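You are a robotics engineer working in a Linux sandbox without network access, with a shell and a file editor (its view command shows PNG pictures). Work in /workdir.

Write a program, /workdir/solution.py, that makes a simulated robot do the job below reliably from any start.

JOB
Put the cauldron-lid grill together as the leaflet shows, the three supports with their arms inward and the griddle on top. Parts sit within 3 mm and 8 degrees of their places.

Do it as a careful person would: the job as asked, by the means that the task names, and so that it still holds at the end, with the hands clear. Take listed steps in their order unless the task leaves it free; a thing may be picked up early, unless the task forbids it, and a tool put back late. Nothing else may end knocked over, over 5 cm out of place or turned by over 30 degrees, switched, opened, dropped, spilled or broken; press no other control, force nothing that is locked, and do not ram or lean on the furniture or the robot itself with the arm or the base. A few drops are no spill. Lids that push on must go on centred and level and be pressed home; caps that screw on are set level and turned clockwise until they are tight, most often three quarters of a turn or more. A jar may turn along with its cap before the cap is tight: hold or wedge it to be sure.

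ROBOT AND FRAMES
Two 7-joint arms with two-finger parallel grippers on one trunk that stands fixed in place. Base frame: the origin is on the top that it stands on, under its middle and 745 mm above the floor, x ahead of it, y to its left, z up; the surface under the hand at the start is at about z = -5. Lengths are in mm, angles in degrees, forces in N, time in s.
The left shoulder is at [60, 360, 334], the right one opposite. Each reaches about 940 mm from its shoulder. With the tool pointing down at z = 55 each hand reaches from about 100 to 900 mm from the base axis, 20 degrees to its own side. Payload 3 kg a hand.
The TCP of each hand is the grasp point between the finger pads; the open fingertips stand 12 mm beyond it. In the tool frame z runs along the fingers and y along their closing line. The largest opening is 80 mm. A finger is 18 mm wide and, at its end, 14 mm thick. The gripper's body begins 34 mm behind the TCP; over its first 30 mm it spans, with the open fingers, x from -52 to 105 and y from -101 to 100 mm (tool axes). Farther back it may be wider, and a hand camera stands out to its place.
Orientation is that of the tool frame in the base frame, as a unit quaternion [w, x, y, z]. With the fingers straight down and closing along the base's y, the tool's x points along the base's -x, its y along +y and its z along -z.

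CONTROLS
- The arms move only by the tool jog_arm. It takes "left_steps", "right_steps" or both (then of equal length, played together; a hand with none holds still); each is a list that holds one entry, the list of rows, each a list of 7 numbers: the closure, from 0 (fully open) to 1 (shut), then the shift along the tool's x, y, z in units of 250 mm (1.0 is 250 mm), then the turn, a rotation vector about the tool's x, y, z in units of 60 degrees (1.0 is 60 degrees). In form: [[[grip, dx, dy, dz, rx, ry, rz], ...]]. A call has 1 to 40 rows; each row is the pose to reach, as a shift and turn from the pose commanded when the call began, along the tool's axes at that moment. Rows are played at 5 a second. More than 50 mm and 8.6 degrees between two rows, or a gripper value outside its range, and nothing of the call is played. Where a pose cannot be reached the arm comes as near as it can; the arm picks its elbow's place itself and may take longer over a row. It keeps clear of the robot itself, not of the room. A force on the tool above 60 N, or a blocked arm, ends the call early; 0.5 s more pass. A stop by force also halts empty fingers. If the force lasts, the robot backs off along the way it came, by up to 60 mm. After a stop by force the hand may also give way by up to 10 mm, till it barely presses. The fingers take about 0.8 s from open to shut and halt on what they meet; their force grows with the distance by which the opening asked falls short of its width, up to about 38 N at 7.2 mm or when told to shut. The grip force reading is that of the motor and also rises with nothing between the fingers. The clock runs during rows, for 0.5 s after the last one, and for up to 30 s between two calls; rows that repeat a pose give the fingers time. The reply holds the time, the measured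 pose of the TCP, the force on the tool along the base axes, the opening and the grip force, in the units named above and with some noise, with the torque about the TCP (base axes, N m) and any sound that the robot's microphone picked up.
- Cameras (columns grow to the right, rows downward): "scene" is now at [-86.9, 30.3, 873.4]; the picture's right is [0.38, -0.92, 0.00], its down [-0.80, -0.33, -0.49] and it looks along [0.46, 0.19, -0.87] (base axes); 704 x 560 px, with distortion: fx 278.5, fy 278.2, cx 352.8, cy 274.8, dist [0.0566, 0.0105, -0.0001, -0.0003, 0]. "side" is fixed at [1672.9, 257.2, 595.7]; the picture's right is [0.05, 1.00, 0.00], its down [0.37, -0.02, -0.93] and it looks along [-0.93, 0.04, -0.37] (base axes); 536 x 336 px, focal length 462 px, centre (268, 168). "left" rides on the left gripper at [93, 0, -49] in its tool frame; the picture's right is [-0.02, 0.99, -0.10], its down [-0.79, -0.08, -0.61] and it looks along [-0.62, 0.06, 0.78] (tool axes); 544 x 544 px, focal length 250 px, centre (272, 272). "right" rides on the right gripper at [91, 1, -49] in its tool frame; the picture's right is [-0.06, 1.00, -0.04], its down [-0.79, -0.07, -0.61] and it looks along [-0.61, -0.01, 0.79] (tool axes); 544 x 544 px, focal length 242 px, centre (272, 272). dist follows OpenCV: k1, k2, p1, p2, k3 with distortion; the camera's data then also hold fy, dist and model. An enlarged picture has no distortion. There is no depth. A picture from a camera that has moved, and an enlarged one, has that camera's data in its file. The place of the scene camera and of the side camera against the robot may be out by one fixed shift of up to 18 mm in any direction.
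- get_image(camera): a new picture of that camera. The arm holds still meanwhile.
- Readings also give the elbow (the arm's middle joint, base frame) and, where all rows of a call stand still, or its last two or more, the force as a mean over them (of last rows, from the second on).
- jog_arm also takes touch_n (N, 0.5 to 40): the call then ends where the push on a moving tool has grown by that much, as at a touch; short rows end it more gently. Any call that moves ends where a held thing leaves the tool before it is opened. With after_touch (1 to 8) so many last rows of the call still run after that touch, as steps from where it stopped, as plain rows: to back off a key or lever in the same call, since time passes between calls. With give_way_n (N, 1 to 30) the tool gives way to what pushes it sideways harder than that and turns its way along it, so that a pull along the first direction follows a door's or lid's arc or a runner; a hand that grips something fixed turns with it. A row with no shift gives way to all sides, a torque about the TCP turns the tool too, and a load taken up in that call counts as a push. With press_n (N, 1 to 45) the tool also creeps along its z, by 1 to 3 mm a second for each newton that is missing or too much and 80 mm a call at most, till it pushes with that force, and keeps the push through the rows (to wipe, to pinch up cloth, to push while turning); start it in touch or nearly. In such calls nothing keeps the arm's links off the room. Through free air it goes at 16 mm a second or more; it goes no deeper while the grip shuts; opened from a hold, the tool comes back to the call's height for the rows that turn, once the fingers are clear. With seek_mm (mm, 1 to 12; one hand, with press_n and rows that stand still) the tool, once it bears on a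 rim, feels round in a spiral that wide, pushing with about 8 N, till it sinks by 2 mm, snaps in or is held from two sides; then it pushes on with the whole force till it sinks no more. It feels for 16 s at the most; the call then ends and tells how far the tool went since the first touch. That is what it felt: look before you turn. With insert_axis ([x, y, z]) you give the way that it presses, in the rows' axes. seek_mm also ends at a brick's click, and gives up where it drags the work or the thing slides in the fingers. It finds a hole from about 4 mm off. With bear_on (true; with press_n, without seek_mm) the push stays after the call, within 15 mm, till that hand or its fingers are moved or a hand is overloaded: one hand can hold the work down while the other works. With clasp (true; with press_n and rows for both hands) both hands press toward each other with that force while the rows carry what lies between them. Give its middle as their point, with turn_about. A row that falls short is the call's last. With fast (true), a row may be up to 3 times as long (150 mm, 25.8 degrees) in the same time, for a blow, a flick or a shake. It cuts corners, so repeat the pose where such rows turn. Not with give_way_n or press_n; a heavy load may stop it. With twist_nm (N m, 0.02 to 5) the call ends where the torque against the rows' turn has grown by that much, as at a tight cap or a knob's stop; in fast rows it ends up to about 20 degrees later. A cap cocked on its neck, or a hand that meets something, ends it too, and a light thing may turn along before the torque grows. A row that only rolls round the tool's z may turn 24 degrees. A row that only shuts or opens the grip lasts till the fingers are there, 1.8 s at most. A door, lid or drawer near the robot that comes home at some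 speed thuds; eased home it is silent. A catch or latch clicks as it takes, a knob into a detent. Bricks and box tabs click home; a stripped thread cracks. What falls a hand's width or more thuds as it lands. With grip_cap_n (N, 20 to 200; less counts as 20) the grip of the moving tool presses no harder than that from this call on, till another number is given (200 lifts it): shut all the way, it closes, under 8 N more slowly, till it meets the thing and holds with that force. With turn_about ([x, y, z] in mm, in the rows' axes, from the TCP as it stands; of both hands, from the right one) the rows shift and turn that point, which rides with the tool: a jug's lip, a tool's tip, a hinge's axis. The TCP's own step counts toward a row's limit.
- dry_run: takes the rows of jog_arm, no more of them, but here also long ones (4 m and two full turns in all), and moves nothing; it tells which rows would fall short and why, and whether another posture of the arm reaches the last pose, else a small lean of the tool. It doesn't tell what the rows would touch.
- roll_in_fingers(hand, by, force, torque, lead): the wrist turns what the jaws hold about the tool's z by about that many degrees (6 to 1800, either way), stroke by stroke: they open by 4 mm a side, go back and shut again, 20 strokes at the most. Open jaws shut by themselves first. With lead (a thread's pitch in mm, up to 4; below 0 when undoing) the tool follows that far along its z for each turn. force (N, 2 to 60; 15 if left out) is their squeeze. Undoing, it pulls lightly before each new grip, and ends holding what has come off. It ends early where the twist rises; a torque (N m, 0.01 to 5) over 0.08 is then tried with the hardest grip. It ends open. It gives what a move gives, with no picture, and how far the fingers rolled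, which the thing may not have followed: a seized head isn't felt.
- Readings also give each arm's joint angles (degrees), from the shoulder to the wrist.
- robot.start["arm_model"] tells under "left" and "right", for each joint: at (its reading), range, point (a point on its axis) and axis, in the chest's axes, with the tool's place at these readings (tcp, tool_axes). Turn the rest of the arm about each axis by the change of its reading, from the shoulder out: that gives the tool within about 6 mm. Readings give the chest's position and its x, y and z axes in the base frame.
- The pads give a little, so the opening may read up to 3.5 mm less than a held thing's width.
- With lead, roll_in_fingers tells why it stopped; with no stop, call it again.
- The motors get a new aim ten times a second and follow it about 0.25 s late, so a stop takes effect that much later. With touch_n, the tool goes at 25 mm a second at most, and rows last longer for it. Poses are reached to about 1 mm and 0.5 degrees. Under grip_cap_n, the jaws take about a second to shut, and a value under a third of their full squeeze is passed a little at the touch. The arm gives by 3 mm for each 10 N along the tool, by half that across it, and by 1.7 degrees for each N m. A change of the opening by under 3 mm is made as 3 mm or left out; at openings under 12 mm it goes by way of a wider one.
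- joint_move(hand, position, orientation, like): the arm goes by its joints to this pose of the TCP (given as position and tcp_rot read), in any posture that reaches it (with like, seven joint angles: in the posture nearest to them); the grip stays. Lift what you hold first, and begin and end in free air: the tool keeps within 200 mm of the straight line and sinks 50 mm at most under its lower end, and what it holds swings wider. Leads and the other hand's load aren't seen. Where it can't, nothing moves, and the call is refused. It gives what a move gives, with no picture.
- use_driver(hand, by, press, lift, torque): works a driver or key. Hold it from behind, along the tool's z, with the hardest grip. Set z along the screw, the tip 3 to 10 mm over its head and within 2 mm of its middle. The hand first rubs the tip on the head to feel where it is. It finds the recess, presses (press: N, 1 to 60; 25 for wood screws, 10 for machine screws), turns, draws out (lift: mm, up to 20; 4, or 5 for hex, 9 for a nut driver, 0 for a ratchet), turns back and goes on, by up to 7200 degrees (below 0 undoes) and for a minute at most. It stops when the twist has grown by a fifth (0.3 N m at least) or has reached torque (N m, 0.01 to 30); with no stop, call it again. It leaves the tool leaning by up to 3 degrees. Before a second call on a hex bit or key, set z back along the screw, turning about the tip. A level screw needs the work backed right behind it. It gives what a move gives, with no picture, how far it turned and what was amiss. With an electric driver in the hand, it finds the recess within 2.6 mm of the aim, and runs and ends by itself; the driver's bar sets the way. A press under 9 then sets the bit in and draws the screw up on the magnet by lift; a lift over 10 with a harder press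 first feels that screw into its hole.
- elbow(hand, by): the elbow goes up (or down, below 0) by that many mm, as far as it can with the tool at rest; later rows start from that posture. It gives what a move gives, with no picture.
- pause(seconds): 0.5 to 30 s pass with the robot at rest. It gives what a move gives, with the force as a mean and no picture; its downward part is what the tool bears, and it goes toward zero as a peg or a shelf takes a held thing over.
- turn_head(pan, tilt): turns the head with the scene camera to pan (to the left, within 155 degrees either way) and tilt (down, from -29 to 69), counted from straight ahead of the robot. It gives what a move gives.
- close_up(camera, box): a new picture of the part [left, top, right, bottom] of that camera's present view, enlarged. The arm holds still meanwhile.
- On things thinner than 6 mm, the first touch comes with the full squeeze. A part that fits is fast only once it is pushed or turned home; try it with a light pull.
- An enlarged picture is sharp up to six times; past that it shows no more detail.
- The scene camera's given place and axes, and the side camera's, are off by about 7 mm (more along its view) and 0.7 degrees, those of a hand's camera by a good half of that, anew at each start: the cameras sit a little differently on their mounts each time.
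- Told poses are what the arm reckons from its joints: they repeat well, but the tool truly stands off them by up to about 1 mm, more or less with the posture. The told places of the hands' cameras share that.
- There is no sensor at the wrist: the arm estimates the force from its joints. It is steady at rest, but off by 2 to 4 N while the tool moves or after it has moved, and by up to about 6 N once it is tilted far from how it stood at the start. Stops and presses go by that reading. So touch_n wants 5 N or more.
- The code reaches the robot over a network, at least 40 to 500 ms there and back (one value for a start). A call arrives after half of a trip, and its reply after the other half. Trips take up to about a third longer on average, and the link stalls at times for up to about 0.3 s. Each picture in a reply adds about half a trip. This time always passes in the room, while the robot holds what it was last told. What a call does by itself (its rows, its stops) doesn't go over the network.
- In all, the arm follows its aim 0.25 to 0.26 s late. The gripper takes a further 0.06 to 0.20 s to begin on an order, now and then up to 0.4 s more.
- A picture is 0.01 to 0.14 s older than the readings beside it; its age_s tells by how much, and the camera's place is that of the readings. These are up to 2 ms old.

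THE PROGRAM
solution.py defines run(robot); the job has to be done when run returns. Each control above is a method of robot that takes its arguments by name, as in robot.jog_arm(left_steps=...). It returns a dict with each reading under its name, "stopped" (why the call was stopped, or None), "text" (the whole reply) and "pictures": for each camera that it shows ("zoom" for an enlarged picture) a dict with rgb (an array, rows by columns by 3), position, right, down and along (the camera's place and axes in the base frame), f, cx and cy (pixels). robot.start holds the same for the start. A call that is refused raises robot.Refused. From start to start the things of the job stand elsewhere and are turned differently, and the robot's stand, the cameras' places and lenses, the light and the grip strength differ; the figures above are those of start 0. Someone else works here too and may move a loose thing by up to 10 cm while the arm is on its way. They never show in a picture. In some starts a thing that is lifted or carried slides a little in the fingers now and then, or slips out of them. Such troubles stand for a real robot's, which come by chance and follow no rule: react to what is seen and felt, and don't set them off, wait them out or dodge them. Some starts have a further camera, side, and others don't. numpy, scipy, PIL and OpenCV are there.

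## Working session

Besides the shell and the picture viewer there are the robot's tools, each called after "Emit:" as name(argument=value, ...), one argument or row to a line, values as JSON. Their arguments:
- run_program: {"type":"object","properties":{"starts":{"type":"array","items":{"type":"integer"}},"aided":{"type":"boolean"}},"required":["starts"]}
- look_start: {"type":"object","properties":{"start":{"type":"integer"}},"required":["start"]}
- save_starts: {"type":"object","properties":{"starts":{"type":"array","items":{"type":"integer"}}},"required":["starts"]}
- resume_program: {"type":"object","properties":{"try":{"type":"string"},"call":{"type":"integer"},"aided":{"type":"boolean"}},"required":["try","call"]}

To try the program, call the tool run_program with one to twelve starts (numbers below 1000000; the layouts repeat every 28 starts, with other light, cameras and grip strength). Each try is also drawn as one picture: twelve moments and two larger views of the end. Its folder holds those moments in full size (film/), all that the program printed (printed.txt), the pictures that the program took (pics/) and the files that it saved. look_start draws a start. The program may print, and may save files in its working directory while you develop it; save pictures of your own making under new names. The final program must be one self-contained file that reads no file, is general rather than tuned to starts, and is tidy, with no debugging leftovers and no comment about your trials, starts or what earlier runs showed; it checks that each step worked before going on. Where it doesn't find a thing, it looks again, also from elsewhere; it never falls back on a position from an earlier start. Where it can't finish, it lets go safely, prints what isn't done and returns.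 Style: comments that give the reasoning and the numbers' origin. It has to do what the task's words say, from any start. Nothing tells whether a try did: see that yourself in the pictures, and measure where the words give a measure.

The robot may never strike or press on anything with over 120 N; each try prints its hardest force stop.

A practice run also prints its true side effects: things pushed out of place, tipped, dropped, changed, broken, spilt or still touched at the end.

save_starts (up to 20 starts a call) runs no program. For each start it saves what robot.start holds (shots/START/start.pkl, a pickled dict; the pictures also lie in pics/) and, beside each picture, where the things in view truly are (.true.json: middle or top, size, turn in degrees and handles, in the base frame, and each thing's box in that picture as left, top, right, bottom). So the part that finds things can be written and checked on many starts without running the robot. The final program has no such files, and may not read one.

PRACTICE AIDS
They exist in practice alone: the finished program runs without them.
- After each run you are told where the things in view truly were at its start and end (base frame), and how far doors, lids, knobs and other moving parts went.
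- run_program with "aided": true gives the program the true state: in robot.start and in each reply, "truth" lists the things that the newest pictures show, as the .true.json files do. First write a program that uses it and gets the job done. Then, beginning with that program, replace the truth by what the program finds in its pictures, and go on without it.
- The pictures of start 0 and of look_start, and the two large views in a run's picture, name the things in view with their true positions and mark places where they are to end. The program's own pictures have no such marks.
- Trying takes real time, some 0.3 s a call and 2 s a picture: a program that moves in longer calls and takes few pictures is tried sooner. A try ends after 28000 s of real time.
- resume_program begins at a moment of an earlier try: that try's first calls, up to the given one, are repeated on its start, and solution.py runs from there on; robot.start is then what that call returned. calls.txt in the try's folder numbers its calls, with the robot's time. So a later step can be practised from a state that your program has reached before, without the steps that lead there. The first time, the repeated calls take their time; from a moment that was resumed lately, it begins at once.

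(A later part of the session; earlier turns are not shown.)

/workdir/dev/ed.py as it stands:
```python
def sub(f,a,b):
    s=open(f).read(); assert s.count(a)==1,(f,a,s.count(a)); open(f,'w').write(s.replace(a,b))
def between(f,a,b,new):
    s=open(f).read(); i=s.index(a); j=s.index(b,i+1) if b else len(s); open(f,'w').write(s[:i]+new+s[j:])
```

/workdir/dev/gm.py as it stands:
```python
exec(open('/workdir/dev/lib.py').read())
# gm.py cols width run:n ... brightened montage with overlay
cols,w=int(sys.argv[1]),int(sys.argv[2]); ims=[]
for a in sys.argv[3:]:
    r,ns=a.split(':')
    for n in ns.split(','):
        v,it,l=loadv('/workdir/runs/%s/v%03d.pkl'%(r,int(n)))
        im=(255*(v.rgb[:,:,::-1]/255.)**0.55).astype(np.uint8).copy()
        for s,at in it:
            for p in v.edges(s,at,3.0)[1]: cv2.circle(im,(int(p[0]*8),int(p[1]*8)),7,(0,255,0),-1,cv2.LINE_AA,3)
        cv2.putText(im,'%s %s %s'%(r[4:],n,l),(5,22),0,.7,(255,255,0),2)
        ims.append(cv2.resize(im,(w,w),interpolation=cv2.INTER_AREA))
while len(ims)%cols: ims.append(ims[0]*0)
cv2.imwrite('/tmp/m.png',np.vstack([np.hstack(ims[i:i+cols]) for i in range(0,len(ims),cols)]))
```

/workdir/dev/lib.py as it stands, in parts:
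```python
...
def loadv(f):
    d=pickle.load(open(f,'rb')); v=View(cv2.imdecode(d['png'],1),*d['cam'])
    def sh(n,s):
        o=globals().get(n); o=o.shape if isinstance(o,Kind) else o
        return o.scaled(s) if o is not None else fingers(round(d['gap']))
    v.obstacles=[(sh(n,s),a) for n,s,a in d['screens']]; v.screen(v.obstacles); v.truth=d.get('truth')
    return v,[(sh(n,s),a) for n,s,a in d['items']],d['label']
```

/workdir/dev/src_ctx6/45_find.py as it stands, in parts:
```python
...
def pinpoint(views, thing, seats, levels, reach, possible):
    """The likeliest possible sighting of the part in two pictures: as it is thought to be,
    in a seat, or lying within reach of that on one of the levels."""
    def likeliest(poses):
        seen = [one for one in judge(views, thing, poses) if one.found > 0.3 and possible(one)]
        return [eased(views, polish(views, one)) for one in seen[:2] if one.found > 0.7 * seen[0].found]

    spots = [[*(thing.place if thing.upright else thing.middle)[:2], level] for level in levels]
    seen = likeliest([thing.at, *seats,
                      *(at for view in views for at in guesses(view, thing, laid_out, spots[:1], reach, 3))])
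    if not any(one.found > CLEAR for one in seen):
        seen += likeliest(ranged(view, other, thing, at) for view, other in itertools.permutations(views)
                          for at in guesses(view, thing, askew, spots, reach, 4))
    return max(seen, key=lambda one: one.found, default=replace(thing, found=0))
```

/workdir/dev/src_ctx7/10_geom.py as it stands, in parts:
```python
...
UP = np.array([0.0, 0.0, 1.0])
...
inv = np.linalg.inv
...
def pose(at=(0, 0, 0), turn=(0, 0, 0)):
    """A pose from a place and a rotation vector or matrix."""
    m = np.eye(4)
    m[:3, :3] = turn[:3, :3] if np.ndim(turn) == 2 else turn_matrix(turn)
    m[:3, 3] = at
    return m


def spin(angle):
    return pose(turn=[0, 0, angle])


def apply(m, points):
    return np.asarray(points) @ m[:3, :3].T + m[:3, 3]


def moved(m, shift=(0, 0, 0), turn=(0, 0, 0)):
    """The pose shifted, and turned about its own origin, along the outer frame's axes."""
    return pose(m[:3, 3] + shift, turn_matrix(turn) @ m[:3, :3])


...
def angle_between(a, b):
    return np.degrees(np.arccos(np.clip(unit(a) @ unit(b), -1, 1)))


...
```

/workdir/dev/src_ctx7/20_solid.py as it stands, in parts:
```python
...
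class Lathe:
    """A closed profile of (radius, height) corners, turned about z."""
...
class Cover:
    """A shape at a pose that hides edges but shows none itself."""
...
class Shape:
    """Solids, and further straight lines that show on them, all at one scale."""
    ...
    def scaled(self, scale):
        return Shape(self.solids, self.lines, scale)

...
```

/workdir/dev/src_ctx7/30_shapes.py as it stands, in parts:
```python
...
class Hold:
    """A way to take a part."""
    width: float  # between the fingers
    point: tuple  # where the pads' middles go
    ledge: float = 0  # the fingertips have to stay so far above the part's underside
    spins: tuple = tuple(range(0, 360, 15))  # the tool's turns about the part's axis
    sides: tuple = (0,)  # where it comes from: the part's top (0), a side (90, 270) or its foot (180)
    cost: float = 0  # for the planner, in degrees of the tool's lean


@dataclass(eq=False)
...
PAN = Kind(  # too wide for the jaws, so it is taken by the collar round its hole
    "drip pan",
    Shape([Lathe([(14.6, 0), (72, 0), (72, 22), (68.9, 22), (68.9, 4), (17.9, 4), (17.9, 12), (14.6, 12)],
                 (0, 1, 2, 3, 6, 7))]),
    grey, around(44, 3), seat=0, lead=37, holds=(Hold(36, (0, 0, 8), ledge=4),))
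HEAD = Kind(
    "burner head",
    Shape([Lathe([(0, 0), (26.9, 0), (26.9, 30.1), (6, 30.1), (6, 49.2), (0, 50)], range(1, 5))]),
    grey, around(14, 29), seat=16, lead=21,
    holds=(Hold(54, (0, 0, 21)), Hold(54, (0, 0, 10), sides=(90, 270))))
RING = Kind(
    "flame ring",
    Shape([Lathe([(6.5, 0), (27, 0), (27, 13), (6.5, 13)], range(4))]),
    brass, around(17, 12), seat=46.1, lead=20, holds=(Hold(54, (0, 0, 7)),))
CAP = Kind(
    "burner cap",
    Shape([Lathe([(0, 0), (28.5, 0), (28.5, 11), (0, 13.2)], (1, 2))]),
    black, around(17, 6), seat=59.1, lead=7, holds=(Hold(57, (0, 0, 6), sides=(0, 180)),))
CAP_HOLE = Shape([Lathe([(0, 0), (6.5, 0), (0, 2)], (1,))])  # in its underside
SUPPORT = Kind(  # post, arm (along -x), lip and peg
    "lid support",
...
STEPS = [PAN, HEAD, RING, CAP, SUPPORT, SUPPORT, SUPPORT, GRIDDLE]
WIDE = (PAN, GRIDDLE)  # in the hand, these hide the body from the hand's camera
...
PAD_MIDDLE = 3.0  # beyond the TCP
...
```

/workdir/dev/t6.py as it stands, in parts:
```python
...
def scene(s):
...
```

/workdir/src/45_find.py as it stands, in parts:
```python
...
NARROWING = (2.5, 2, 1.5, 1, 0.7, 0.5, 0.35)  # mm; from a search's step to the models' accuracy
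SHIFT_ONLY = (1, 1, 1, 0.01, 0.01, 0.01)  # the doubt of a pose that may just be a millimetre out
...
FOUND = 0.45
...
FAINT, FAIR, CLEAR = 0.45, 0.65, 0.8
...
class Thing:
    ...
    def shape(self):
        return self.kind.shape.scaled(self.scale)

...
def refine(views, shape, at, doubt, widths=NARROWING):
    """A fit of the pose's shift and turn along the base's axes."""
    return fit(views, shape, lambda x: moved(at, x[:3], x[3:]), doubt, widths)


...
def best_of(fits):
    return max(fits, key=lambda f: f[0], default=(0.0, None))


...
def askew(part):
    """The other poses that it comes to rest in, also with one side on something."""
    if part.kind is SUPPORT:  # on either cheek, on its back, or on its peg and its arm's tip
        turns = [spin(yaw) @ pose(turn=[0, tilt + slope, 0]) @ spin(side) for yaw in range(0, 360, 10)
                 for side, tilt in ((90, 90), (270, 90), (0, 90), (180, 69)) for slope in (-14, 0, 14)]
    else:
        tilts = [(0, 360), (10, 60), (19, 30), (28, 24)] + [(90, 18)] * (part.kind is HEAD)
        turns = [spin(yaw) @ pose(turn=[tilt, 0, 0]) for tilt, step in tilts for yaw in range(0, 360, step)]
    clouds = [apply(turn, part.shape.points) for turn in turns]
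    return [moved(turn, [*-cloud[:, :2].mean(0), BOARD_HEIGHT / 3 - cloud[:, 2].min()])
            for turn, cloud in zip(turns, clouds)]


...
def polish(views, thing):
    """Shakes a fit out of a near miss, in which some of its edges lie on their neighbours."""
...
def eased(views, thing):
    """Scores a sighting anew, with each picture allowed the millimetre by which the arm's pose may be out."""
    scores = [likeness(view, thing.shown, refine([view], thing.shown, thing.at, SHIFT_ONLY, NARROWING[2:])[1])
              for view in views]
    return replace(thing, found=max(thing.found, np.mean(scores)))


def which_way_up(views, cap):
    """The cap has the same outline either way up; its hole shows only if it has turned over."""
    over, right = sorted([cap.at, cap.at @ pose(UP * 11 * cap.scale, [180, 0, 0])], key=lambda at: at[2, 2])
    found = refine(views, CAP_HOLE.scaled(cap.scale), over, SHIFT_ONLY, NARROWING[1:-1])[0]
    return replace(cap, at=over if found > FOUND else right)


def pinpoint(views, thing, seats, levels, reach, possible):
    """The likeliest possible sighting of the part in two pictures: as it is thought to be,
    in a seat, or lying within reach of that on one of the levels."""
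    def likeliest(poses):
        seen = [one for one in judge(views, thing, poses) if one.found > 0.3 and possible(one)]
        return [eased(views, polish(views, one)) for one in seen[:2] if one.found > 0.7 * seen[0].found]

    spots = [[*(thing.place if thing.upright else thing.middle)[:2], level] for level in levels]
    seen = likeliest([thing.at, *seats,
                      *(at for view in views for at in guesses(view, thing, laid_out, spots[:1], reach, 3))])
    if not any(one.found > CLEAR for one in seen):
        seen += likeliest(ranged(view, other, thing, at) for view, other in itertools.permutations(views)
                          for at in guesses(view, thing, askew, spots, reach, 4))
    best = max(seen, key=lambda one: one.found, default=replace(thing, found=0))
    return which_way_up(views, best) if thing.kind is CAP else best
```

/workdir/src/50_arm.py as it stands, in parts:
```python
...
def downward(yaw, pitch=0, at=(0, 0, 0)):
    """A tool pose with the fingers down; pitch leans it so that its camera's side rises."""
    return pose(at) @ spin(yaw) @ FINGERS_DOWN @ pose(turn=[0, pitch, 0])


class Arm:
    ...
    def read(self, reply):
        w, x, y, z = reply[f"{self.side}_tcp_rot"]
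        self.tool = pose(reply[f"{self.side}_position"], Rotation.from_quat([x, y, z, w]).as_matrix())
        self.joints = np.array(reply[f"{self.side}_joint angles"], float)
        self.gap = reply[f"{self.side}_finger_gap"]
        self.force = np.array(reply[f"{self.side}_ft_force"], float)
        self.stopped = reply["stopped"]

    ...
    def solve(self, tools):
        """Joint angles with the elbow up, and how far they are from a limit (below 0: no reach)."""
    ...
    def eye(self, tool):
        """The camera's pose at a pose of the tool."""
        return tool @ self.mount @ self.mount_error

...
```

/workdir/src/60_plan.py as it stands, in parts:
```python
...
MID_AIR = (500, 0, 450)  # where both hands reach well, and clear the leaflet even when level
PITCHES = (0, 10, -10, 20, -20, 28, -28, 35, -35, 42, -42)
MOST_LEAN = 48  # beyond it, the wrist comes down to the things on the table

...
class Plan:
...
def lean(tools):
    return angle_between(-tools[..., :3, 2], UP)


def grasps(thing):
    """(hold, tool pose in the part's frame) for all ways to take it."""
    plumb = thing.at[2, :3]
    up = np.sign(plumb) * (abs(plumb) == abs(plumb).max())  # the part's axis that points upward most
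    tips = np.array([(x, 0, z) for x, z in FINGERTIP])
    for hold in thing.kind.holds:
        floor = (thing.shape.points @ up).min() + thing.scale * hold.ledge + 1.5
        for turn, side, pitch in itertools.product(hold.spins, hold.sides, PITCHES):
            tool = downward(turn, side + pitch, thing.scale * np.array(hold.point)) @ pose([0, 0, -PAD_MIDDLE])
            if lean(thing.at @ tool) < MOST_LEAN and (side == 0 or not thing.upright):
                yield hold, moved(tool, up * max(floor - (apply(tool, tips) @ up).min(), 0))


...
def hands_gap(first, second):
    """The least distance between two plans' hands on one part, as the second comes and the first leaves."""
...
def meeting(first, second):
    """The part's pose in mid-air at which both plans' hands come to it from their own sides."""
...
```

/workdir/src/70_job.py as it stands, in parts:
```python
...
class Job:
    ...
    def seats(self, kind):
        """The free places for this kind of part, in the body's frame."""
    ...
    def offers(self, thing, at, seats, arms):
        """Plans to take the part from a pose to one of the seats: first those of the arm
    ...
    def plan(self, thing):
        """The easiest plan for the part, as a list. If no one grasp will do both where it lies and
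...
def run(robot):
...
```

```bash
cd /workdir && for s in 1 2 3 5 6 7 9; do echo "== $s"; grep -v '^$' runs/032_start$s/printed.txt | awk '/FORCED DROP.*head/{f=1} f&&/find burner head \[[0-9]|polished| plan |held|SETBACK|survey/' | sed 's/tilt \([0-9]*\);.* off/tilt \1 off/' | cut -c1-110 | head -16; done
```

```text
== 1
[ 450] SETBACK the burner head is not in the fingers
[ 495]   find burner head [24, 25] [0.14, 0.16] 0.15 [522.8 189.9   5.4] tilt 1 off [-73. -90.  -2.]
[ 497]   find burner head [26, 27] [0.18, 0.32] 0.25 [480.6 200.2  89.6] tilt 90 off [-97. -65.  58.]
[ 509]   find burner head [28, 29] [0.06, 0.12] 0.09 [435.  153.4  58.4] tilt 3 off [-160. -128.   51.]
[ 531]   find burner head [30, 31] [0.18, 0.55] 0.36 [476.3 207.1  71. ] tilt 88 off [-142.  -81.   41.]
[ 538]   polished 0.36 -> 0.44 [475.4 204.3  69.5] tilt 83 off [-143.  -83.   42.]
[ 628] survey 32 [(' cap', 1.31), ('port', 1.13), ('port', 1.12), ('port', 1.05), ('ring', 0.99), ('ddle', 0.9
[ 655]   find burner head [33, 34] [0.65, 0.21] 0.43 [596.1 278.4  25.4] tilt 97 off [18. 14. -9.]
[ 656]   polished 0.43 -> 0.97 [593.1 278.   30.8] tilt 95 off [15. 14. -2.]
[ 723]  plan burner head left cost 39.6 width 52.8 pitch 55 yaw -137 seat [ -12.29 -200.65  -11.5 ] [94.84  1.
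[ 723]  plan burner head right cost 15.9 width 52.8 pitch -10 yaw 117 seat [-0.   -0.   15.64] [   0.   -0. -1
[ 740]   held burner head 36 first 0.61 best 0.61 [-0.06 -0.3  -0.41] [ 0.06  0.   -0.07]
[ 754]   held burner head 37 first 0.59 best 0.60 [-0.63 -0.2   0.94] [-0.04 -2.33  0.07]
[ 791]   held burner head 38 first 0.60 best 0.60 [ 2.47  0.03 -2.08] [-0.19 -0.72  0.02]
[ 802]   held burner head 39 first 0.57 best 0.57 [ 0.28  0.02 -0.  ] [ 0.04  0.06 -0.01]
[ 812]   held burner head 41 first 0.56 best 0.56 [ 0.06 -0.05  0.08] [-0.01 -0.08  0.  ]
== 2
[ 419] SETBACK the burner head is not in the fingers
[ 466]   find burner head [22, 23] [0.0, 0.12] 0.06 [550.6  -7.5   7.2] tilt 1 off [  5.  -5. -46.]
[ 469]   find burner head [24, 25] [0.52, 0.45] 0.48 [545.8  -0.7  48.7] tilt 2 off [ 2.  2. -5.]
[ 471]   polished 0.48 -> 0.81 [544.8  -2.8  53.5] tilt 1 off [-0.  0.  0.]
[ 482]  plan burner head right cost 35.7 width 56.4 pitch -0 yaw 131 seat [ 0.    0.   16.72] [ -0.   0. 150.]
[ 512]   held burner head 27 first 0.30 best 0.54 [-8.48 -0.28 -1.45] [-0.39 -2.69 -0.02]
[ 517]   held burner head 28 first 0.70 best 0.70 [-0.32  0.03  0.46] [-0.33 -0.92 -0.02]
[ 524] SETBACK the grill's body is no longer where it was
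[ 533]   held burner head 30 first 0.71 best 0.71 [-0.06  0.01  0.02] [-0.09 -0.03 -0.01]
[ 539]   held burner head 31 first 0.71 best 0.71 [-0.02 -0.02  0.1 ] [-0.17 -0.42 -0.01]
[ 545]   held burner head 32 first 0.72 best 0.72 [ 0.03 -0.04  0.1 ] [-0.16 -0.52 -0.01]
[ 550]   held burner head 33 first 0.73 best 0.73 [ 0.02 -0.    0.07] [-0.12 -0.49 -0.01]
[ 557]   held burner head 34 first 0.73 best 0.73 [ 0.06 -0.02  0.08] [-0.16 -0.68 -0.01]
[ 562]   held burner head 35 first 0.73 best 0.73 [ 0.07 -0.01  0.07] [-0.14 -0.76 -0.01]
[ 568]   held burner head 36 first 0.74 best 0.74 [ 0.03 -0.01  0.04] [-0.08 -0.38 -0.01]
[ 574]   held burner head 37 first 0.74 best 0.74 [ 0.05 -0.02  0.06] [-0.11 -0.58 -0.01]
== 3
[ 459] SETBACK the burner head is not in the fingers
[ 503]   find burner head [24, 25] [0.18, 0.11] 0.15 [499.9 198.3   5.4] tilt 1 off [-64. -61.   3.]
[ 505]   find burner head [26, 27] [0.12, 0.39] 0.25 [458.5 198.2  77. ] tilt 90 off [-86. -77.  49.]
[ 516]   find burner head [28, 29] [0.23, 0.49] 0.36 [571.1 260.1   6.7] tilt 5 off [7. 2. 4.]
[ 519]   polished 0.36 -> 0.39 [571.7 259.6   5. ] tilt 8 off [9. 2. 2.]
[ 546]   find burner head [30, 31] [0.31, 0.91] 0.61 [565.5 261.   22. ] tilt 30 off [ 7. 12. 16.]
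[ 563]   find burner head [32, 33] [1.14, 1.01] 1.08 [564.  256.7  23.5] tilt 42 off [ 7. 12. 14.]
[ 572]  plan burner head left cost 28.8 width 56.2 pitch -0 yaw 56 seat [-0.    0.   16.66] [ 0.  0. 60.]
[ 589]   held burner head 35 first 0.63 best 0.63 [-0.5  -0.2   0.24] [-0.18  0.35  0.  ]
[ 601]   held burner head 36 first 0.60 best 0.60 [ 0.03  0.   -0.05] [-0.  0.  0.]
[ 608]   held burner head 38 first 0.61 best 0.61 [-0.    0.    0.01] [ 0.   -0.01 -0.  ]
[ 614]   held burner head 40 first 0.61 best 0.61 [-0.01  0.01 -0.07] [ 0.04  0.09 -0.  ]
[ 626]   held burner head 42 first 0.60 best 0.60 [-0.01 -0.   -0.18] [-0.04 -0.    0.01]
[ 637]   held burner head 44 first 0.59 best 0.59 [-0.05  0.   -0.2 ] [ 0.02  0.05 -0.  ]
[ 648]   held burner head 46 first 0.60 best 0.60 [ 0.08 -0.01 -0.25] [-0.03  0.01 -0.  ]
[ 661]   held burner head 48 first 0.59 best 0.59 [ 0.08  0.01 -0.23] [ 0.03  0.08 -0.  ]
== 5
[ 398] SETBACK the burner head is not in the fingers
[ 425]   find burner head [15, 16] [0.03, 0.09] 0.06 [448.3 185.   -0.4] tilt 0 off [-21.  -5. -45.]
[ 430]   find burner head [17, 18] [0.42, 0.39] 0.40 [462.  202.2  68.6] tilt 90 off [-1. -9.  2.]
[ 434]   polished 0.40 -> 0.49 [460.1 200.   69.9] tilt 95 off [ -1. -11.   1.]
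[ 449]   find burner head [19, 20] [0.16, 0.12] 0.14 [420.9 172.9  50.1] tilt 3 off [-50. -17.   6.]
[ 470]   find burner head [21, 22] [0.33, 0.71] 0.52 [452.2 178.9  66.4] tilt 87 off [2. 0. 1.]
[ 471]   polished 0.52 -> 0.67 [450.1 179.9  64.7] tilt 85 off [ 1. -0. -0.]
[ 487]   find burner head [23, 24] [1.05, 0.91] 0.98 [449.6 179.4  63.8] tilt 85 off [ 0. -1. -1.]
[ 585] SETBACK neither hand can take the burner head as it lies
[ 602]   find burner head [25, 26] [1.08, 0.92] 1.00 [449.8 179.2  63.8] tilt 85 off [ 0. -1. -1.]
[ 674] SETBACK neither hand can take the burner head as it lies
[ 692]   find burner head [27, 28] [1.1, 0.94] 1.02 [449.5 179.2  64. ] tilt 85 off [ 0. -1. -1.]
[ 763] SETBACK neither hand can take the burner head as it lies
[ 783]   find burner head [29, 30] [1.08, 0.97] 1.02 [449.8 179.3  63.7] tilt 85 off [ 0. -1. -1.]
[ 871] SETBACK neither hand can take the burner head as it lies
[ 893]   find burner head [31, 32] [1.08, 0.96] 1.02 [449.6 179.4  63.8] tilt 85 off [ 0. -1. -1.]
== 6
[ 429] SETBACK the burner head is not in the fingers
[ 473]   find burner head [20, 21] [0.13, 0.22] 0.18 [657.8  73.1   5.7] tilt 2 off [-92. -63.   4.]
[ 475]   find burner head [22, 23] [0.37, 0.19] 0.28 [659.6 108.7  24. ] tilt 90 off [-84. -51.  -3.]
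[ 486]   find burner head [24, 25] [0.18, 0.35] 0.27 [761.3 138.3   6.5] tilt 1 off [10.  2.  4.]
[ 519]   find burner head [26, 27] [0.4, 0.61] 0.50 [750.9 134.9  21.3] tilt 37 off [ 5. 13. 14.]
[ 521]   polished 0.50 -> 0.80 [749.5 133.6  22.3] tilt 43 off [ 6. 13. 13.]
[ 522]   polished 0.48 -> 0.52 [706.9 130.1  -9.2] tilt 16 off [-47.   0. -12.]
[ 541]   find burner head [28, 29] [1.07, 0.89] 0.98 [748.9 133.2  22.2] tilt 43 off [ 5. 13. 13.]
[ 551]  plan burner head left cost 29.2 width 54.6 pitch -20 yaw 69 seat [-0.    0.   16.17] [ 0.  0. 75.]
[ 572]   held burner head 31 first 0.44 best 0.54 [ 0.34 -0.05 -0.06] [ 0.   -0.15  0.  ]
[ 582]   held burner head 32 first 0.65 best 0.65 [-0.    0.04 -0.02] [-0.05 -0.04  0.02]
[ 588]   held burner head 34 first 0.62 best 0.62 [ 0.03 -0.01 -0.04] [-0.04 -0.06  0.01]
[ 595]   held burner head 36 first 0.62 best 0.62 [ 0.04  0.   -0.03] [-0.03  0.01  0.01]
[ 603]   held burner head 38 first 0.63 best 0.63 [ 0.   -0.01  0.02] [ 0.03  0.04 -0.01]
[ 610]   held burner head 40 first 0.61 best 0.61 [ 0.05 -0.   -0.05] [-0.04 -0.06  0.01]
[ 618]   held burner head 42 first 0.63 best 0.63 [ 0.02 -0.   -0.02] [-0.02 -0.05  0.01]
== 7
[ 443] SETBACK the burner head is not in the fingers
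[ 481]   find burner head [22, 23] [0.24, 0.08] 0.16 [ 437.8 -318.5    1.3] tilt 1 off [ 30. 105.   6.]
[ 483]   find burner head [24, 25] [0.33, 0.18] 0.26 [ 458.1 -337.6   53.8] tilt 30 off [40. 81. 56.]
[ 494]   find burner head [26, 27] [0.42, 0.17] 0.29 [ 397.8 -416.     1.4] tilt 0 off [-9.  7.  6.]
[ 523]   find burner head [28, 29] [1.07, 0.68] 0.87 [ 410.1 -427.1   18.3] tilt 94 off [-12.  14.  -2.]
[ 539]   find burner head [30, 31] [1.04, 1.02] 1.03 [ 410.7 -426.9   18.9] tilt 95 off [-12.  14.  -2.]
[ 585]  plan burner head right cost 49.7 width 52.6 pitch 48 yaw -49 seat [ 119.18 -138.04  -22.15] [ 66.19 -8
[ 585]  plan burner head left cost 6.3 width 52.6 pitch -0 yaw -136 seat [ 0.   -0.   15.59] [-0.  0.  0.]
[ 599]   held burner head 33 first 0.61 best 0.61 [-0.09  0.21 -0.08] [-0.3  -0.06  0.33]
[ 605]   held burner head 34 first 0.64 best 0.64 [ 0.04 -0.02  0.  ] [-0.06  0.04  0.06]
[ 642]   held burner head 35 first 0.64 best 0.64 [0.49 0.05 0.05] [-0.04 -0.05 -0.  ]
[ 649]   held burner head 36 first 0.59 best 0.59 [-0.02 -0.03  0.14] [-0.13  0.11  0.  ]
[ 659]   held burner head 38 first 0.59 best 0.59 [-0.11 -0.03 -0.03] [-0.01 -0.07  0.01]
[ 669]   held burner head 40 first 0.58 best 0.58 [ 0.06  0.01 -0.15] [0.04 0.05 0.  ]
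[ 680]   held burner head 42 first 0.58 best 0.58 [-0.04  0.08  0.19] [ 0.17 -0.03 -0.  ]
[ 691]   held burner head 44 first 0.58 best 0.58 [ 0.16 -0.11 -0.27] [-0.01  0.19  0.01]
== 9
[ 404] SETBACK the burner head is not in the fingers
[ 427]   find burner head [17, 18] [0.35, 0.12] 0.23 [ 537.  -178.8   -1.5] tilt 1 off [22. 72.  5.]
[ 429]   find burner head [19, 20] [0.35, 0.21] 0.28 [ 534.5 -187.9  -22.5] tilt 1 off [ 20.  63. -16.]
[ 439]   find burner head [21, 22] [0.22, 0.46] 0.34 [ 502.4 -250.4    0.5] tilt 3 off [-13.  -0.   7.]
[ 440]   polished 0.34 -> 0.38 [ 504.9 -249.1    1.4] tilt 4 off [-12.   1.   8.]
[ 455]   find burner head [23, 24] [0.72, 0.93] 0.83 [ 491.6 -245.6   16.6] tilt 89 off [-1. -1. -0.]
[ 475]   find burner head [25, 26] [1.15, 1.0] 1.07 [ 491.2 -246.1   16.5] tilt 89 off [-1. -1. -0.]
[ 493] SETBACK neither hand can take the burner head as it lies
[ 517]   find burner head [27, 28] [0.84, 1.15] 0.99 [ 491.9 -244.5   15.9] tilt 89 off [-1.  0. -1.]
[ 545] SETBACK neither hand can take the burner head as it lies
[ 560]   find burner head [29, 30] [1.08, 0.81] 0.95 [ 492.4 -244.6   16.1] tilt 89 off [-0.  1. -0.]
[ 576] SETBACK neither hand can take the burner head as it lies
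[ 591]   find burner head [31, 32] [0.78, 1.06] 0.92 [ 492.5 -244.7   16.2] tilt 89 off [ 0.  0. -0.]
[ 607] SETBACK neither hand can take the burner head as it lies
[ 623]   find burner head [33, 34] [1.13, 0.85] 0.99 [ 492.3 -244.6   16.3] tilt 89 off [-0.  0. -0.]
[ 636] SETBACK neither hand can take the burner head as it lies
```

```bash
cd /workdir && python3 dev/gm.py 4 320 032_start1:33,34 032_start3:32,33 032_start6:28,29 032_start7:30,31 032_start5:23,24 032_start9:25,26 032_start2:24,25,27,29
```

```text
(no output)
```

View /tmp/m.png

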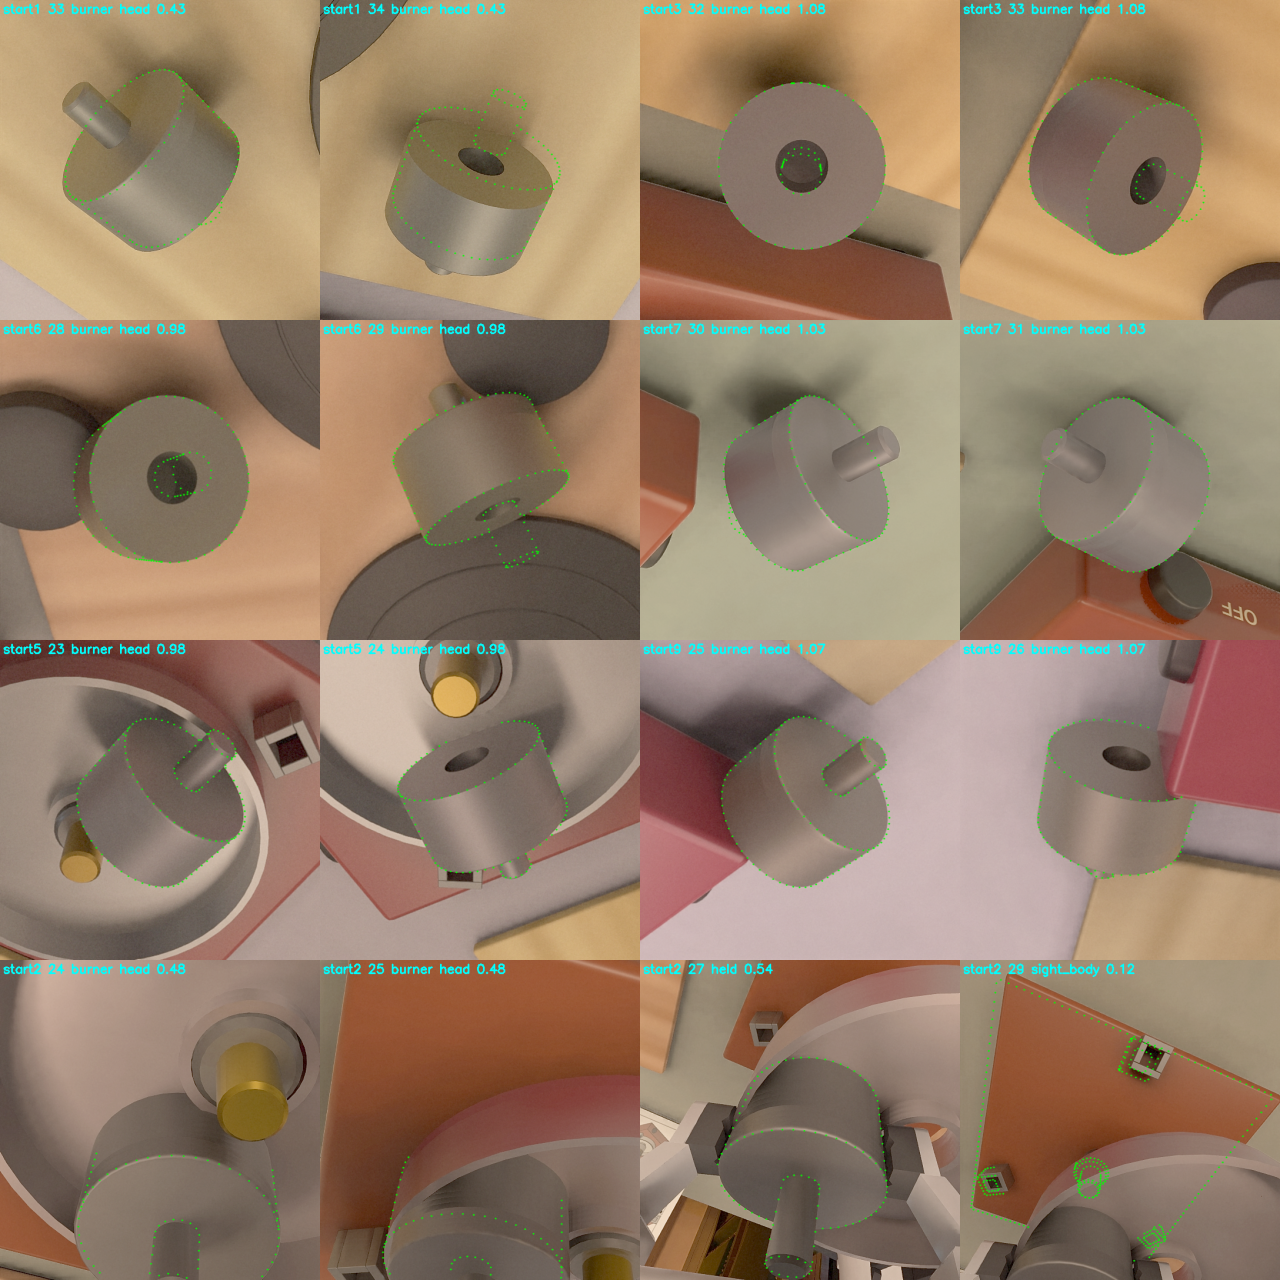

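```bash
cd /workdir && python3 - <<'E'
import sys,re; sys.path.insert(0,'dev')
from ed import *
F='src/30_shapes.py'
sub(F,'''    cost: float = 0  # for the planner, in degrees of the tool's lean

''','''    pitches: tuple = (0, 10, -10, 20, -20, 28, -28, 35, -35, 42, -42)  # its leans from there
    rim: float = 0  # if given, the jaws close along the part's axis, so far out from it
    cost: float = 0  # for the planner, in degrees of the tool's lean


def by_faces(thickness):
    """For a disc that stands on its edge. 17 mm out, the fingertips stay clear of its pin or hole."""
    return Hold(thickness, (0, 0, thickness / 2), sides=(90, 270), pitches=(0,), rim=17, cost=20)

''')
sub(F,'''    holds=(Hold(54, (0, 0, 21)), Hold(54, (0, 0, 10), sides=(90, 270))))''',
'''    holds=(Hold(54, (0, 0, 21)), Hold(54, (0, 0, 10), sides=(90, 180, 270)), by_faces(30)))''')
sub(F,'holds=(Hold(54, (0, 0, 7)),))','holds=(Hold(54, (0, 0, 7)), by_faces(13)))')
sub(F,'''holds=(Hold(57, (0, 0, 6), sides=(0, 180)),))
CAP_HOLE = Shape([Lathe([(0, 0), (6.5, 0), (0, 2)], (1,))])  # in its underside
''','''holds=(Hold(57, (0, 0, 6), sides=(0, 180)), by_faces(12)))
ENDS = {  # a drum of this height looks alike either way up, but for the hole in its foot and the pin on its top
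    HEAD: (30.1, Shape([Cover(HEAD.shape, np.eye(4)), Lathe([(0, 0), (8.4, 0), (0, 2)], (1,)),
                        Lathe([(0, 30.1), (6, 30.1), (6, 49.2), (0, 50)], (1, 2))])),
    CAP: (11.0, Shape([Cover(CAP.shape, np.eye(4)), Lathe([(0, 0), (6.5, 0), (0, 2)], (1,))]))}
''')
F='src/60_plan.py'
sub(F,'''PITCHES = (0, 10, -10, 20, -20, 28, -28, 35, -35, 42, -42)
''','')
sub(F,'''hold.sides, PITCHES):
            tool = downward(turn, side + pitch, thing.scale * np.array(hold.point)) @ pose([0, 0, -PAD_MIDDLE])
''','''hold.sides, hold.pitches):
            tool = (downward(turn, side + pitch, thing.scale * np.array(hold.point))
                    @ pose([0, 0, -PAD_MIDDLE - hold.rim]) @ spin(90 if hold.rim else 0))
''')
F='src/45_find.py'
between(F,'def which_way_up','def pinpoint','''def which_way_up(views, thing):
    """Turns a sighting over if the marks on the part's two ends say so."""
    height, marks = ENDS[thing.kind]

    def borne_out(at):  # marks that are out of sight speak neither for it nor against it
        return refine(views, marks.scaled(thing.scale), at, SHIFT_ONLY, NARROWING[1:-1])[0] or FOUND

    return replace(thing, at=max(thing.at, thing.at @ pose(UP * height * thing.scale, [180, 0, 0]), key=borne_out))


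''')
sub(F,'if thing.kind is CAP else best','if thing.kind in ENDS else best')
sub(F,'''        tilts = [(0, 360), (10, 60), (19, 30), (28, 24)] + [(90, 18)] * (part.kind is HEAD)
''','''        tilts = [(0, 360), (10, 60), (19, 30), (28, 24)]  # each with a step for the way that it tilts
        if part.kind not in WIDE:  # a small part may also lean on the body, or stand on its edge
            tilts += [(43, 20), (58, 18), (74, 18), (90, 18)]
''')
E
cat > dev/t15.py <<'E'
exec(open('/workdir/dev/lib.py').read())
import os
K={'head':HEAD,'cap':CAP}[sys.argv[1]]
def score(run,a,b):
    (v,it,l),(w,_,_)=loadv('/workdir/runs/%s/v%03d.pkl'%(run,a)),loadv('/workdir/runs/%s/v%03d.pkl'%(run,b))
    if not it or float(l.split()[-1])<0.65: return
    sh,at=it[0]; h,marks=ENDS[K]
    f=[refine([v,w], marks.scaled(sh.scale), m, SHIFT_ONLY, NARROWING[1:-1])[0] for m in (at,at@pose(UP*h*sh.scale,[180,0,0]))]
    R.append((f[0]-f[1],'%s:%d %.2f/%.2f t%.0f;'%(run[1:3]+'_'+run[9:],a,*f,angle_between(at[:3,2],UP))))
R=[]
for d in sorted(glob.glob('/workdir/runs/0[23]*_start*')):
    if not os.path.exists(d+'/printed.txt'): continue
    for a,b in re.findall(r'find %s \[(\d+), (\d+)\]'%K.name,open(d+'/printed.txt').read()):
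        try: score(os.path.basename(d),int(a),int(b))
        except FileNotFoundError: pass
R.sort(); print(len(R)); print(*[r[1] for r in R[:int(sys.argv[2])]]); print(R[len(R)//2],R[-1])
E
python3 dev/t15.py head 45; python3 dev/gm.py 3 420 031_start121:$(grep -m1 "held flame ring" runs/031_start121/printed.txt | sed 's/.*ring \([0-9]*\) .*/\1/'),$(grep -m1 "find flame ring \[[0-9]" runs/031_start121/printed.txt | sed 's/.*ring \[\([0-9]*\), \([0-9]*\)\].*/\1,\2/')
```

```text
182
32_1:82 0.11/0.99 t1; 32_1:105 0.12/0.99 t1; 32_1:128 0.12/0.97 t1; 32_3:32 0.16/0.98 t42; 32_6:74 0.15/0.96 t43; 32_3:103 0.17/0.96 t43; 32_6:28 0.16/0.81 t43; 32_6:51 0.18/0.81 t43; 32_6:97 0.18/0.80 t43; 32_7:30 0.20/0.80 t95; 32_6:128 0.18/0.69 t38; 32_7:28 0.10/0.46 t94; 32_7:220 0.02/0.03 t4; 32_7:138 0.03/0.02 t5; 32_7:179 0.03/0.01 t5; 32_9:23 0.39/0.08 t89; 32_5:31 0.73/0.34 t85; 32_5:29 0.74/0.34 t85; 32_9:31 0.53/0.12 t89; 32_9:29 0.56/0.15 t89; 32_5:25 0.75/0.34 t85; 20_11:11 0.63/0.19 t0; 28_115:19 0.60/0.16 t0; 21_8:16 0.49/0.05 t1; 20_9:16 0.61/0.16 t1; 23_47:13 0.68/0.23 t1; 20_4:19 0.61/0.15 t0; 22_25:18 0.61/0.14 t1; 32_9:33 0.62/0.14 t89; 22_19:19 0.64/0.15 t0; 24_15:18 0.66/0.16 t0; 32_4:16 0.60/0.10 t0; 22_20:11 0.60/0.09 t15; 20_4:11 0.62/0.11 t0; 21_15:19 0.68/0.16 t0; 31_123:11 0.62/0.10 t0; 20_9:26 0.65/0.13 t0; 32_5:11 0.67/0.14 t1; 20_11:19 0.68/0.15 t0; 32_5:23 0.75/0.21 t85; 23_53:19 0.69/0.15 t0; 32_9:27 0.63/0.09 t89; 28_108:30 0.69/0.14 t0; 32_4:24 0.68/0.13 t0; 32_5:27 0.79/0.23 t85;
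(0.6472396189098624, '22_20:19 0.77/0.12 t0;') (0.8152330458908942, '20_17:15 0.87/0.06 t12;')
```

View /tmp/m.png

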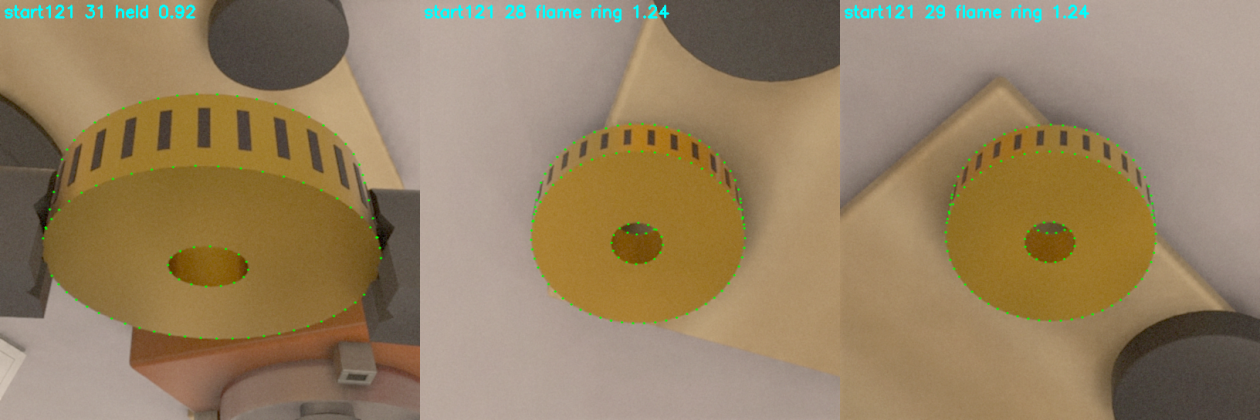

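```bash
cd /workdir && python3 dev/gm.py 4 300 032_start7:138,139,220,221; grep -E "\[138, 139\]" -A3 runs/032_start7/printed.txt | cut -c1-200
```

```text
[1548]   find burner head [138, 139] [0.68, 0.67] 0.68 [ 566.6 -459.2  -15.4] tilt 5; 0.29 [ 690.9 -404.4   32.7] tilt 92; off [ 167. -214.  -93.]
[1549]   polished 0.68 -> 0.74 [ 565.8 -459.6  -15.3] tilt 4 off [ 167. -214.  -92.]
[1554]     r n6 ->[ 563.6 -526.9  350. ] err [-1.1 -0.4  0.3] rot 0.2 gap 80.0 F [-1.  0. -1.]   
[1556]     r n6 ->[ 491.9 -502.   128.6] err [-1.6  2.1 -1.3] rot 0.4 gap 80.0 F [-2.  1.  1.]   
```

View /tmp/m.png

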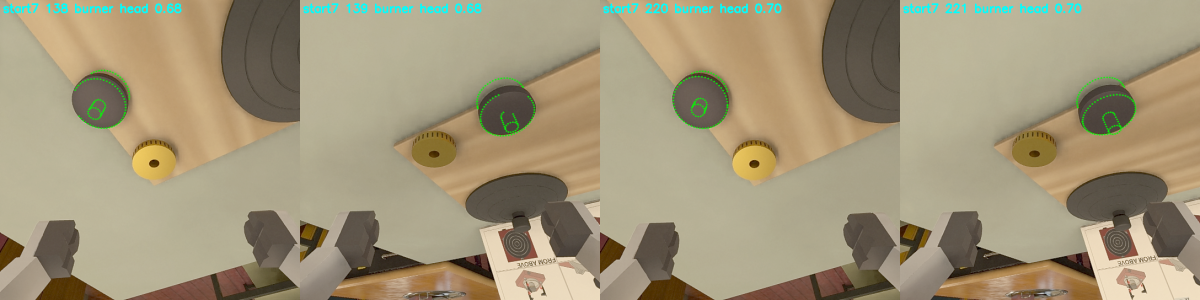

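```bash
cd /workdir && python3 - <<'E'
import sys,re; sys.path.insert(0,'dev')
from ed import *
F='src/45_find.py'
between(F,'def which_way_up','def pinpoint','''def right_way_up(views, thing):
    """Turns a sighting over if the marks on the part's ends say so. Without them, it isn't acted on."""
    if thing.kind not in ENDS:
        return thing
    height, marks = ENDS[thing.kind]
    poses = thing.at, thing.at @ pose(UP * height * thing.scale, [180, 0, 0])
    # Marks that are out of sight speak neither for a pose nor against it.
    found, at = best_of((refine(views, marks.scaled(thing.scale), at, SHIFT_ONLY, NARROWING[1:-1])[0] or FOUND, at)
                        for at in poses)
    return replace(thing, at=at) if found > 0.3 else replace(thing, found=min(thing.found, FAIR))


''')
sub(F,'''        return [eased(views, polish(views, one)) for one in seen[:2] if one.found > 0.7 * seen[0].found]
''','''        return [right_way_up(views, eased(views, polish(views, one)))
                for one in seen[:2] if one.found > 0.7 * seen[0].found]
''')
sub(F,'''    best = max(seen, key=lambda one: one.found, default=replace(thing, found=0))
    return which_way_up(views, best) if thing.kind in ENDS else best
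''','''    return max(seen, key=lambda one: one.found, default=replace(thing, found=0))
''')
E
cat > dev/t17.py <<'E'
# planner for fallen heads from saved views: run start view
__name__='x'
exec(open('/workdir/dev/t6.py').read())
Job.passes=lambda *a:True
def go(j,t,l):
    t0=time.time()
    try:
        P=j.plan(t); o='/'.join('%s c%.0f w%.0f a%.0f'%(p.arm.side[0],p.cost,p.width,lean(p.grasp)) for p in P)
        if len(P)>1:
            H=meeting(*P); o+=' m%.0f l%.0f g%.0f'%(min(p.arm.solve([H@p.grasp])[1][0] for p in P),max(lean(H@p.grasp) for p in P),hands_gap(*P))
    except Setback: o='NO'
    print(l,o,'%.0fs;'%(time.time()-t0),flush=True)
for a in sys.argv[1:]:
    if ':' in a:
        s,n=map(int,a.split(':')); j=scene(s)
        t=[t for t in j.loose if t.kind is PAN][0]; j.loose.remove(t); t.at=j.body.at.copy(); j.placed.append(t)
        (v,it,_),(w,_,_)=[loadv('/workdir/runs/032_start%d/v%03d.pkl'%(s,k)) for k in (n,n+1)]
        t=[t for t in j.loose if t.kind is HEAD][0]; t.at=it[0][1]; t.at=right_way_up([v,w],t).at
        go(j,t,'%s tilt %.0f'%(a,angle_between(t.at[:3,2],UP)))
    else:
        j=scene(int(a))
        for kind in STEPS[:4]:
            t=[t for t in j.loose if t.kind is kind][0]
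            if kind in (RING,CAP):
                for tilt in (55,75,90)+(125,)*(kind is CAP):
                    r=pose(turn=[tilt if tilt<=90 else 180+180-tilt,0,0]); c=apply(r,t.shape.points)
                    t.at=j.body.at@moved(r,[0,-100*t.scale-c[:,1].max(),-50*t.scale-c[:,2].min()]); go(j,t,'%s %s %d'%(a,kind.name,tilt))
            j.loose.remove(t); t.at=j.body.at@j.seats(kind)[0]; j.placed.append(t)
E
(timeout 550 python3 dev/t17.py 3:32 6:28 7:30 5:23 9:25 > /tmp/a.txt 2>&1 &  timeout 550 python3 dev/t17.py 0 > /tmp/b.txt 2>&1; wait; cat /tmp/a.txt /tmp/b.txt)
```

```text
3:32 tilt 138 l c9 w56 a138/r c5 w56 a0 m24 l69 g11 9s;
6:28 tilt 137 l c13 w55 a138/r c6 w55 a0 m24 l70 g11 9s;
7:30 tilt 85 NO 9s;
5:23 tilt 85 NO 21s;
9:25 tilt 89 r c58 w28 a90/l c16 w51 a10 m48 l50 g8 12s;
0 flame ring 55 r c37 w56 a20 1s;
0 flame ring 75 l c78 w56 a42 1s;
0 flame ring 90 NO 1s;
0 burner cap 55 r c37 w59 a20 1s;
0 burner cap 75 l c83 w59 a42 1s;
0 burner cap 90 NO 2s;
0 burner cap 125 l c29 w59 a145/r c8 w59 a0 m20 l73 g16 9s;
```

```bash
cd /workdir && cat > dev/t18.py <<'E'
src=open('/workdir/dev/t17.py').read().replace("for a in sys.argv[1:]:\n    if ':'","""
def go(j,t,l):
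    G=list(j.offers(t,t.at,[inv(j.body.at)@t.at],j.arms)); print(l,len(G))
    seat=j.seats(t.kind)[0]; up=replace(t,at=np.eye(4))
    for p in sorted(G,key=lambda p:p.cost)[::max(len(G)//10,1)]:
        g=max((hands_gap(p,Plan(None,tool,t.scale*h.width,None,0)),lean(tool)) for h,tool in grasps(up))
        print('  %s c%.0f w%.0f a%.0f gap %.1f at %.0f'%(p.arm.side[0],p.cost,p.width,lean(p.grasp),*g))
for a in sys.argv[1:]:
    if ':'""")
exec(src)
E
(timeout 550 python3 dev/t18.py 7:30 > /tmp/a.txt 2>&1 &  timeout 550 python3 dev/t18.py 5:23 > /tmp/b.txt 2>&1; wait; cat /tmp/a.txt /tmp/b.txt)
```

```text
7:30 tilt 85 4
  r c100 w53 a42 gap -10.9 at 35
  r c126 w29 a90 gap 19.3 at 42
  r c127 w53 a80 gap -3.4 at 20
  r c159 w29 a90 gap 19.3 at 42
5:23 tilt 85 20
  r c99 w50 a80 gap -3.4 at 35
  r c100 w50 a90 gap -3.4 at 42
  r c104 w50 a80 gap -3.4 at 20
  r c109 w50 a70 gap -4.2 at 20
  r c110 w50 a100 gap -3.4 at 42
  r c115 w50 a100 gap -3.4 at 42
  l c118 w50 a90 gap -3.4 at 42
  r c133 w28 a90 gap 19.3 at 42
  r c138 w28 a90 gap 19.3 at 42
  l c171 w50 a100 gap -3.4 at 42
```

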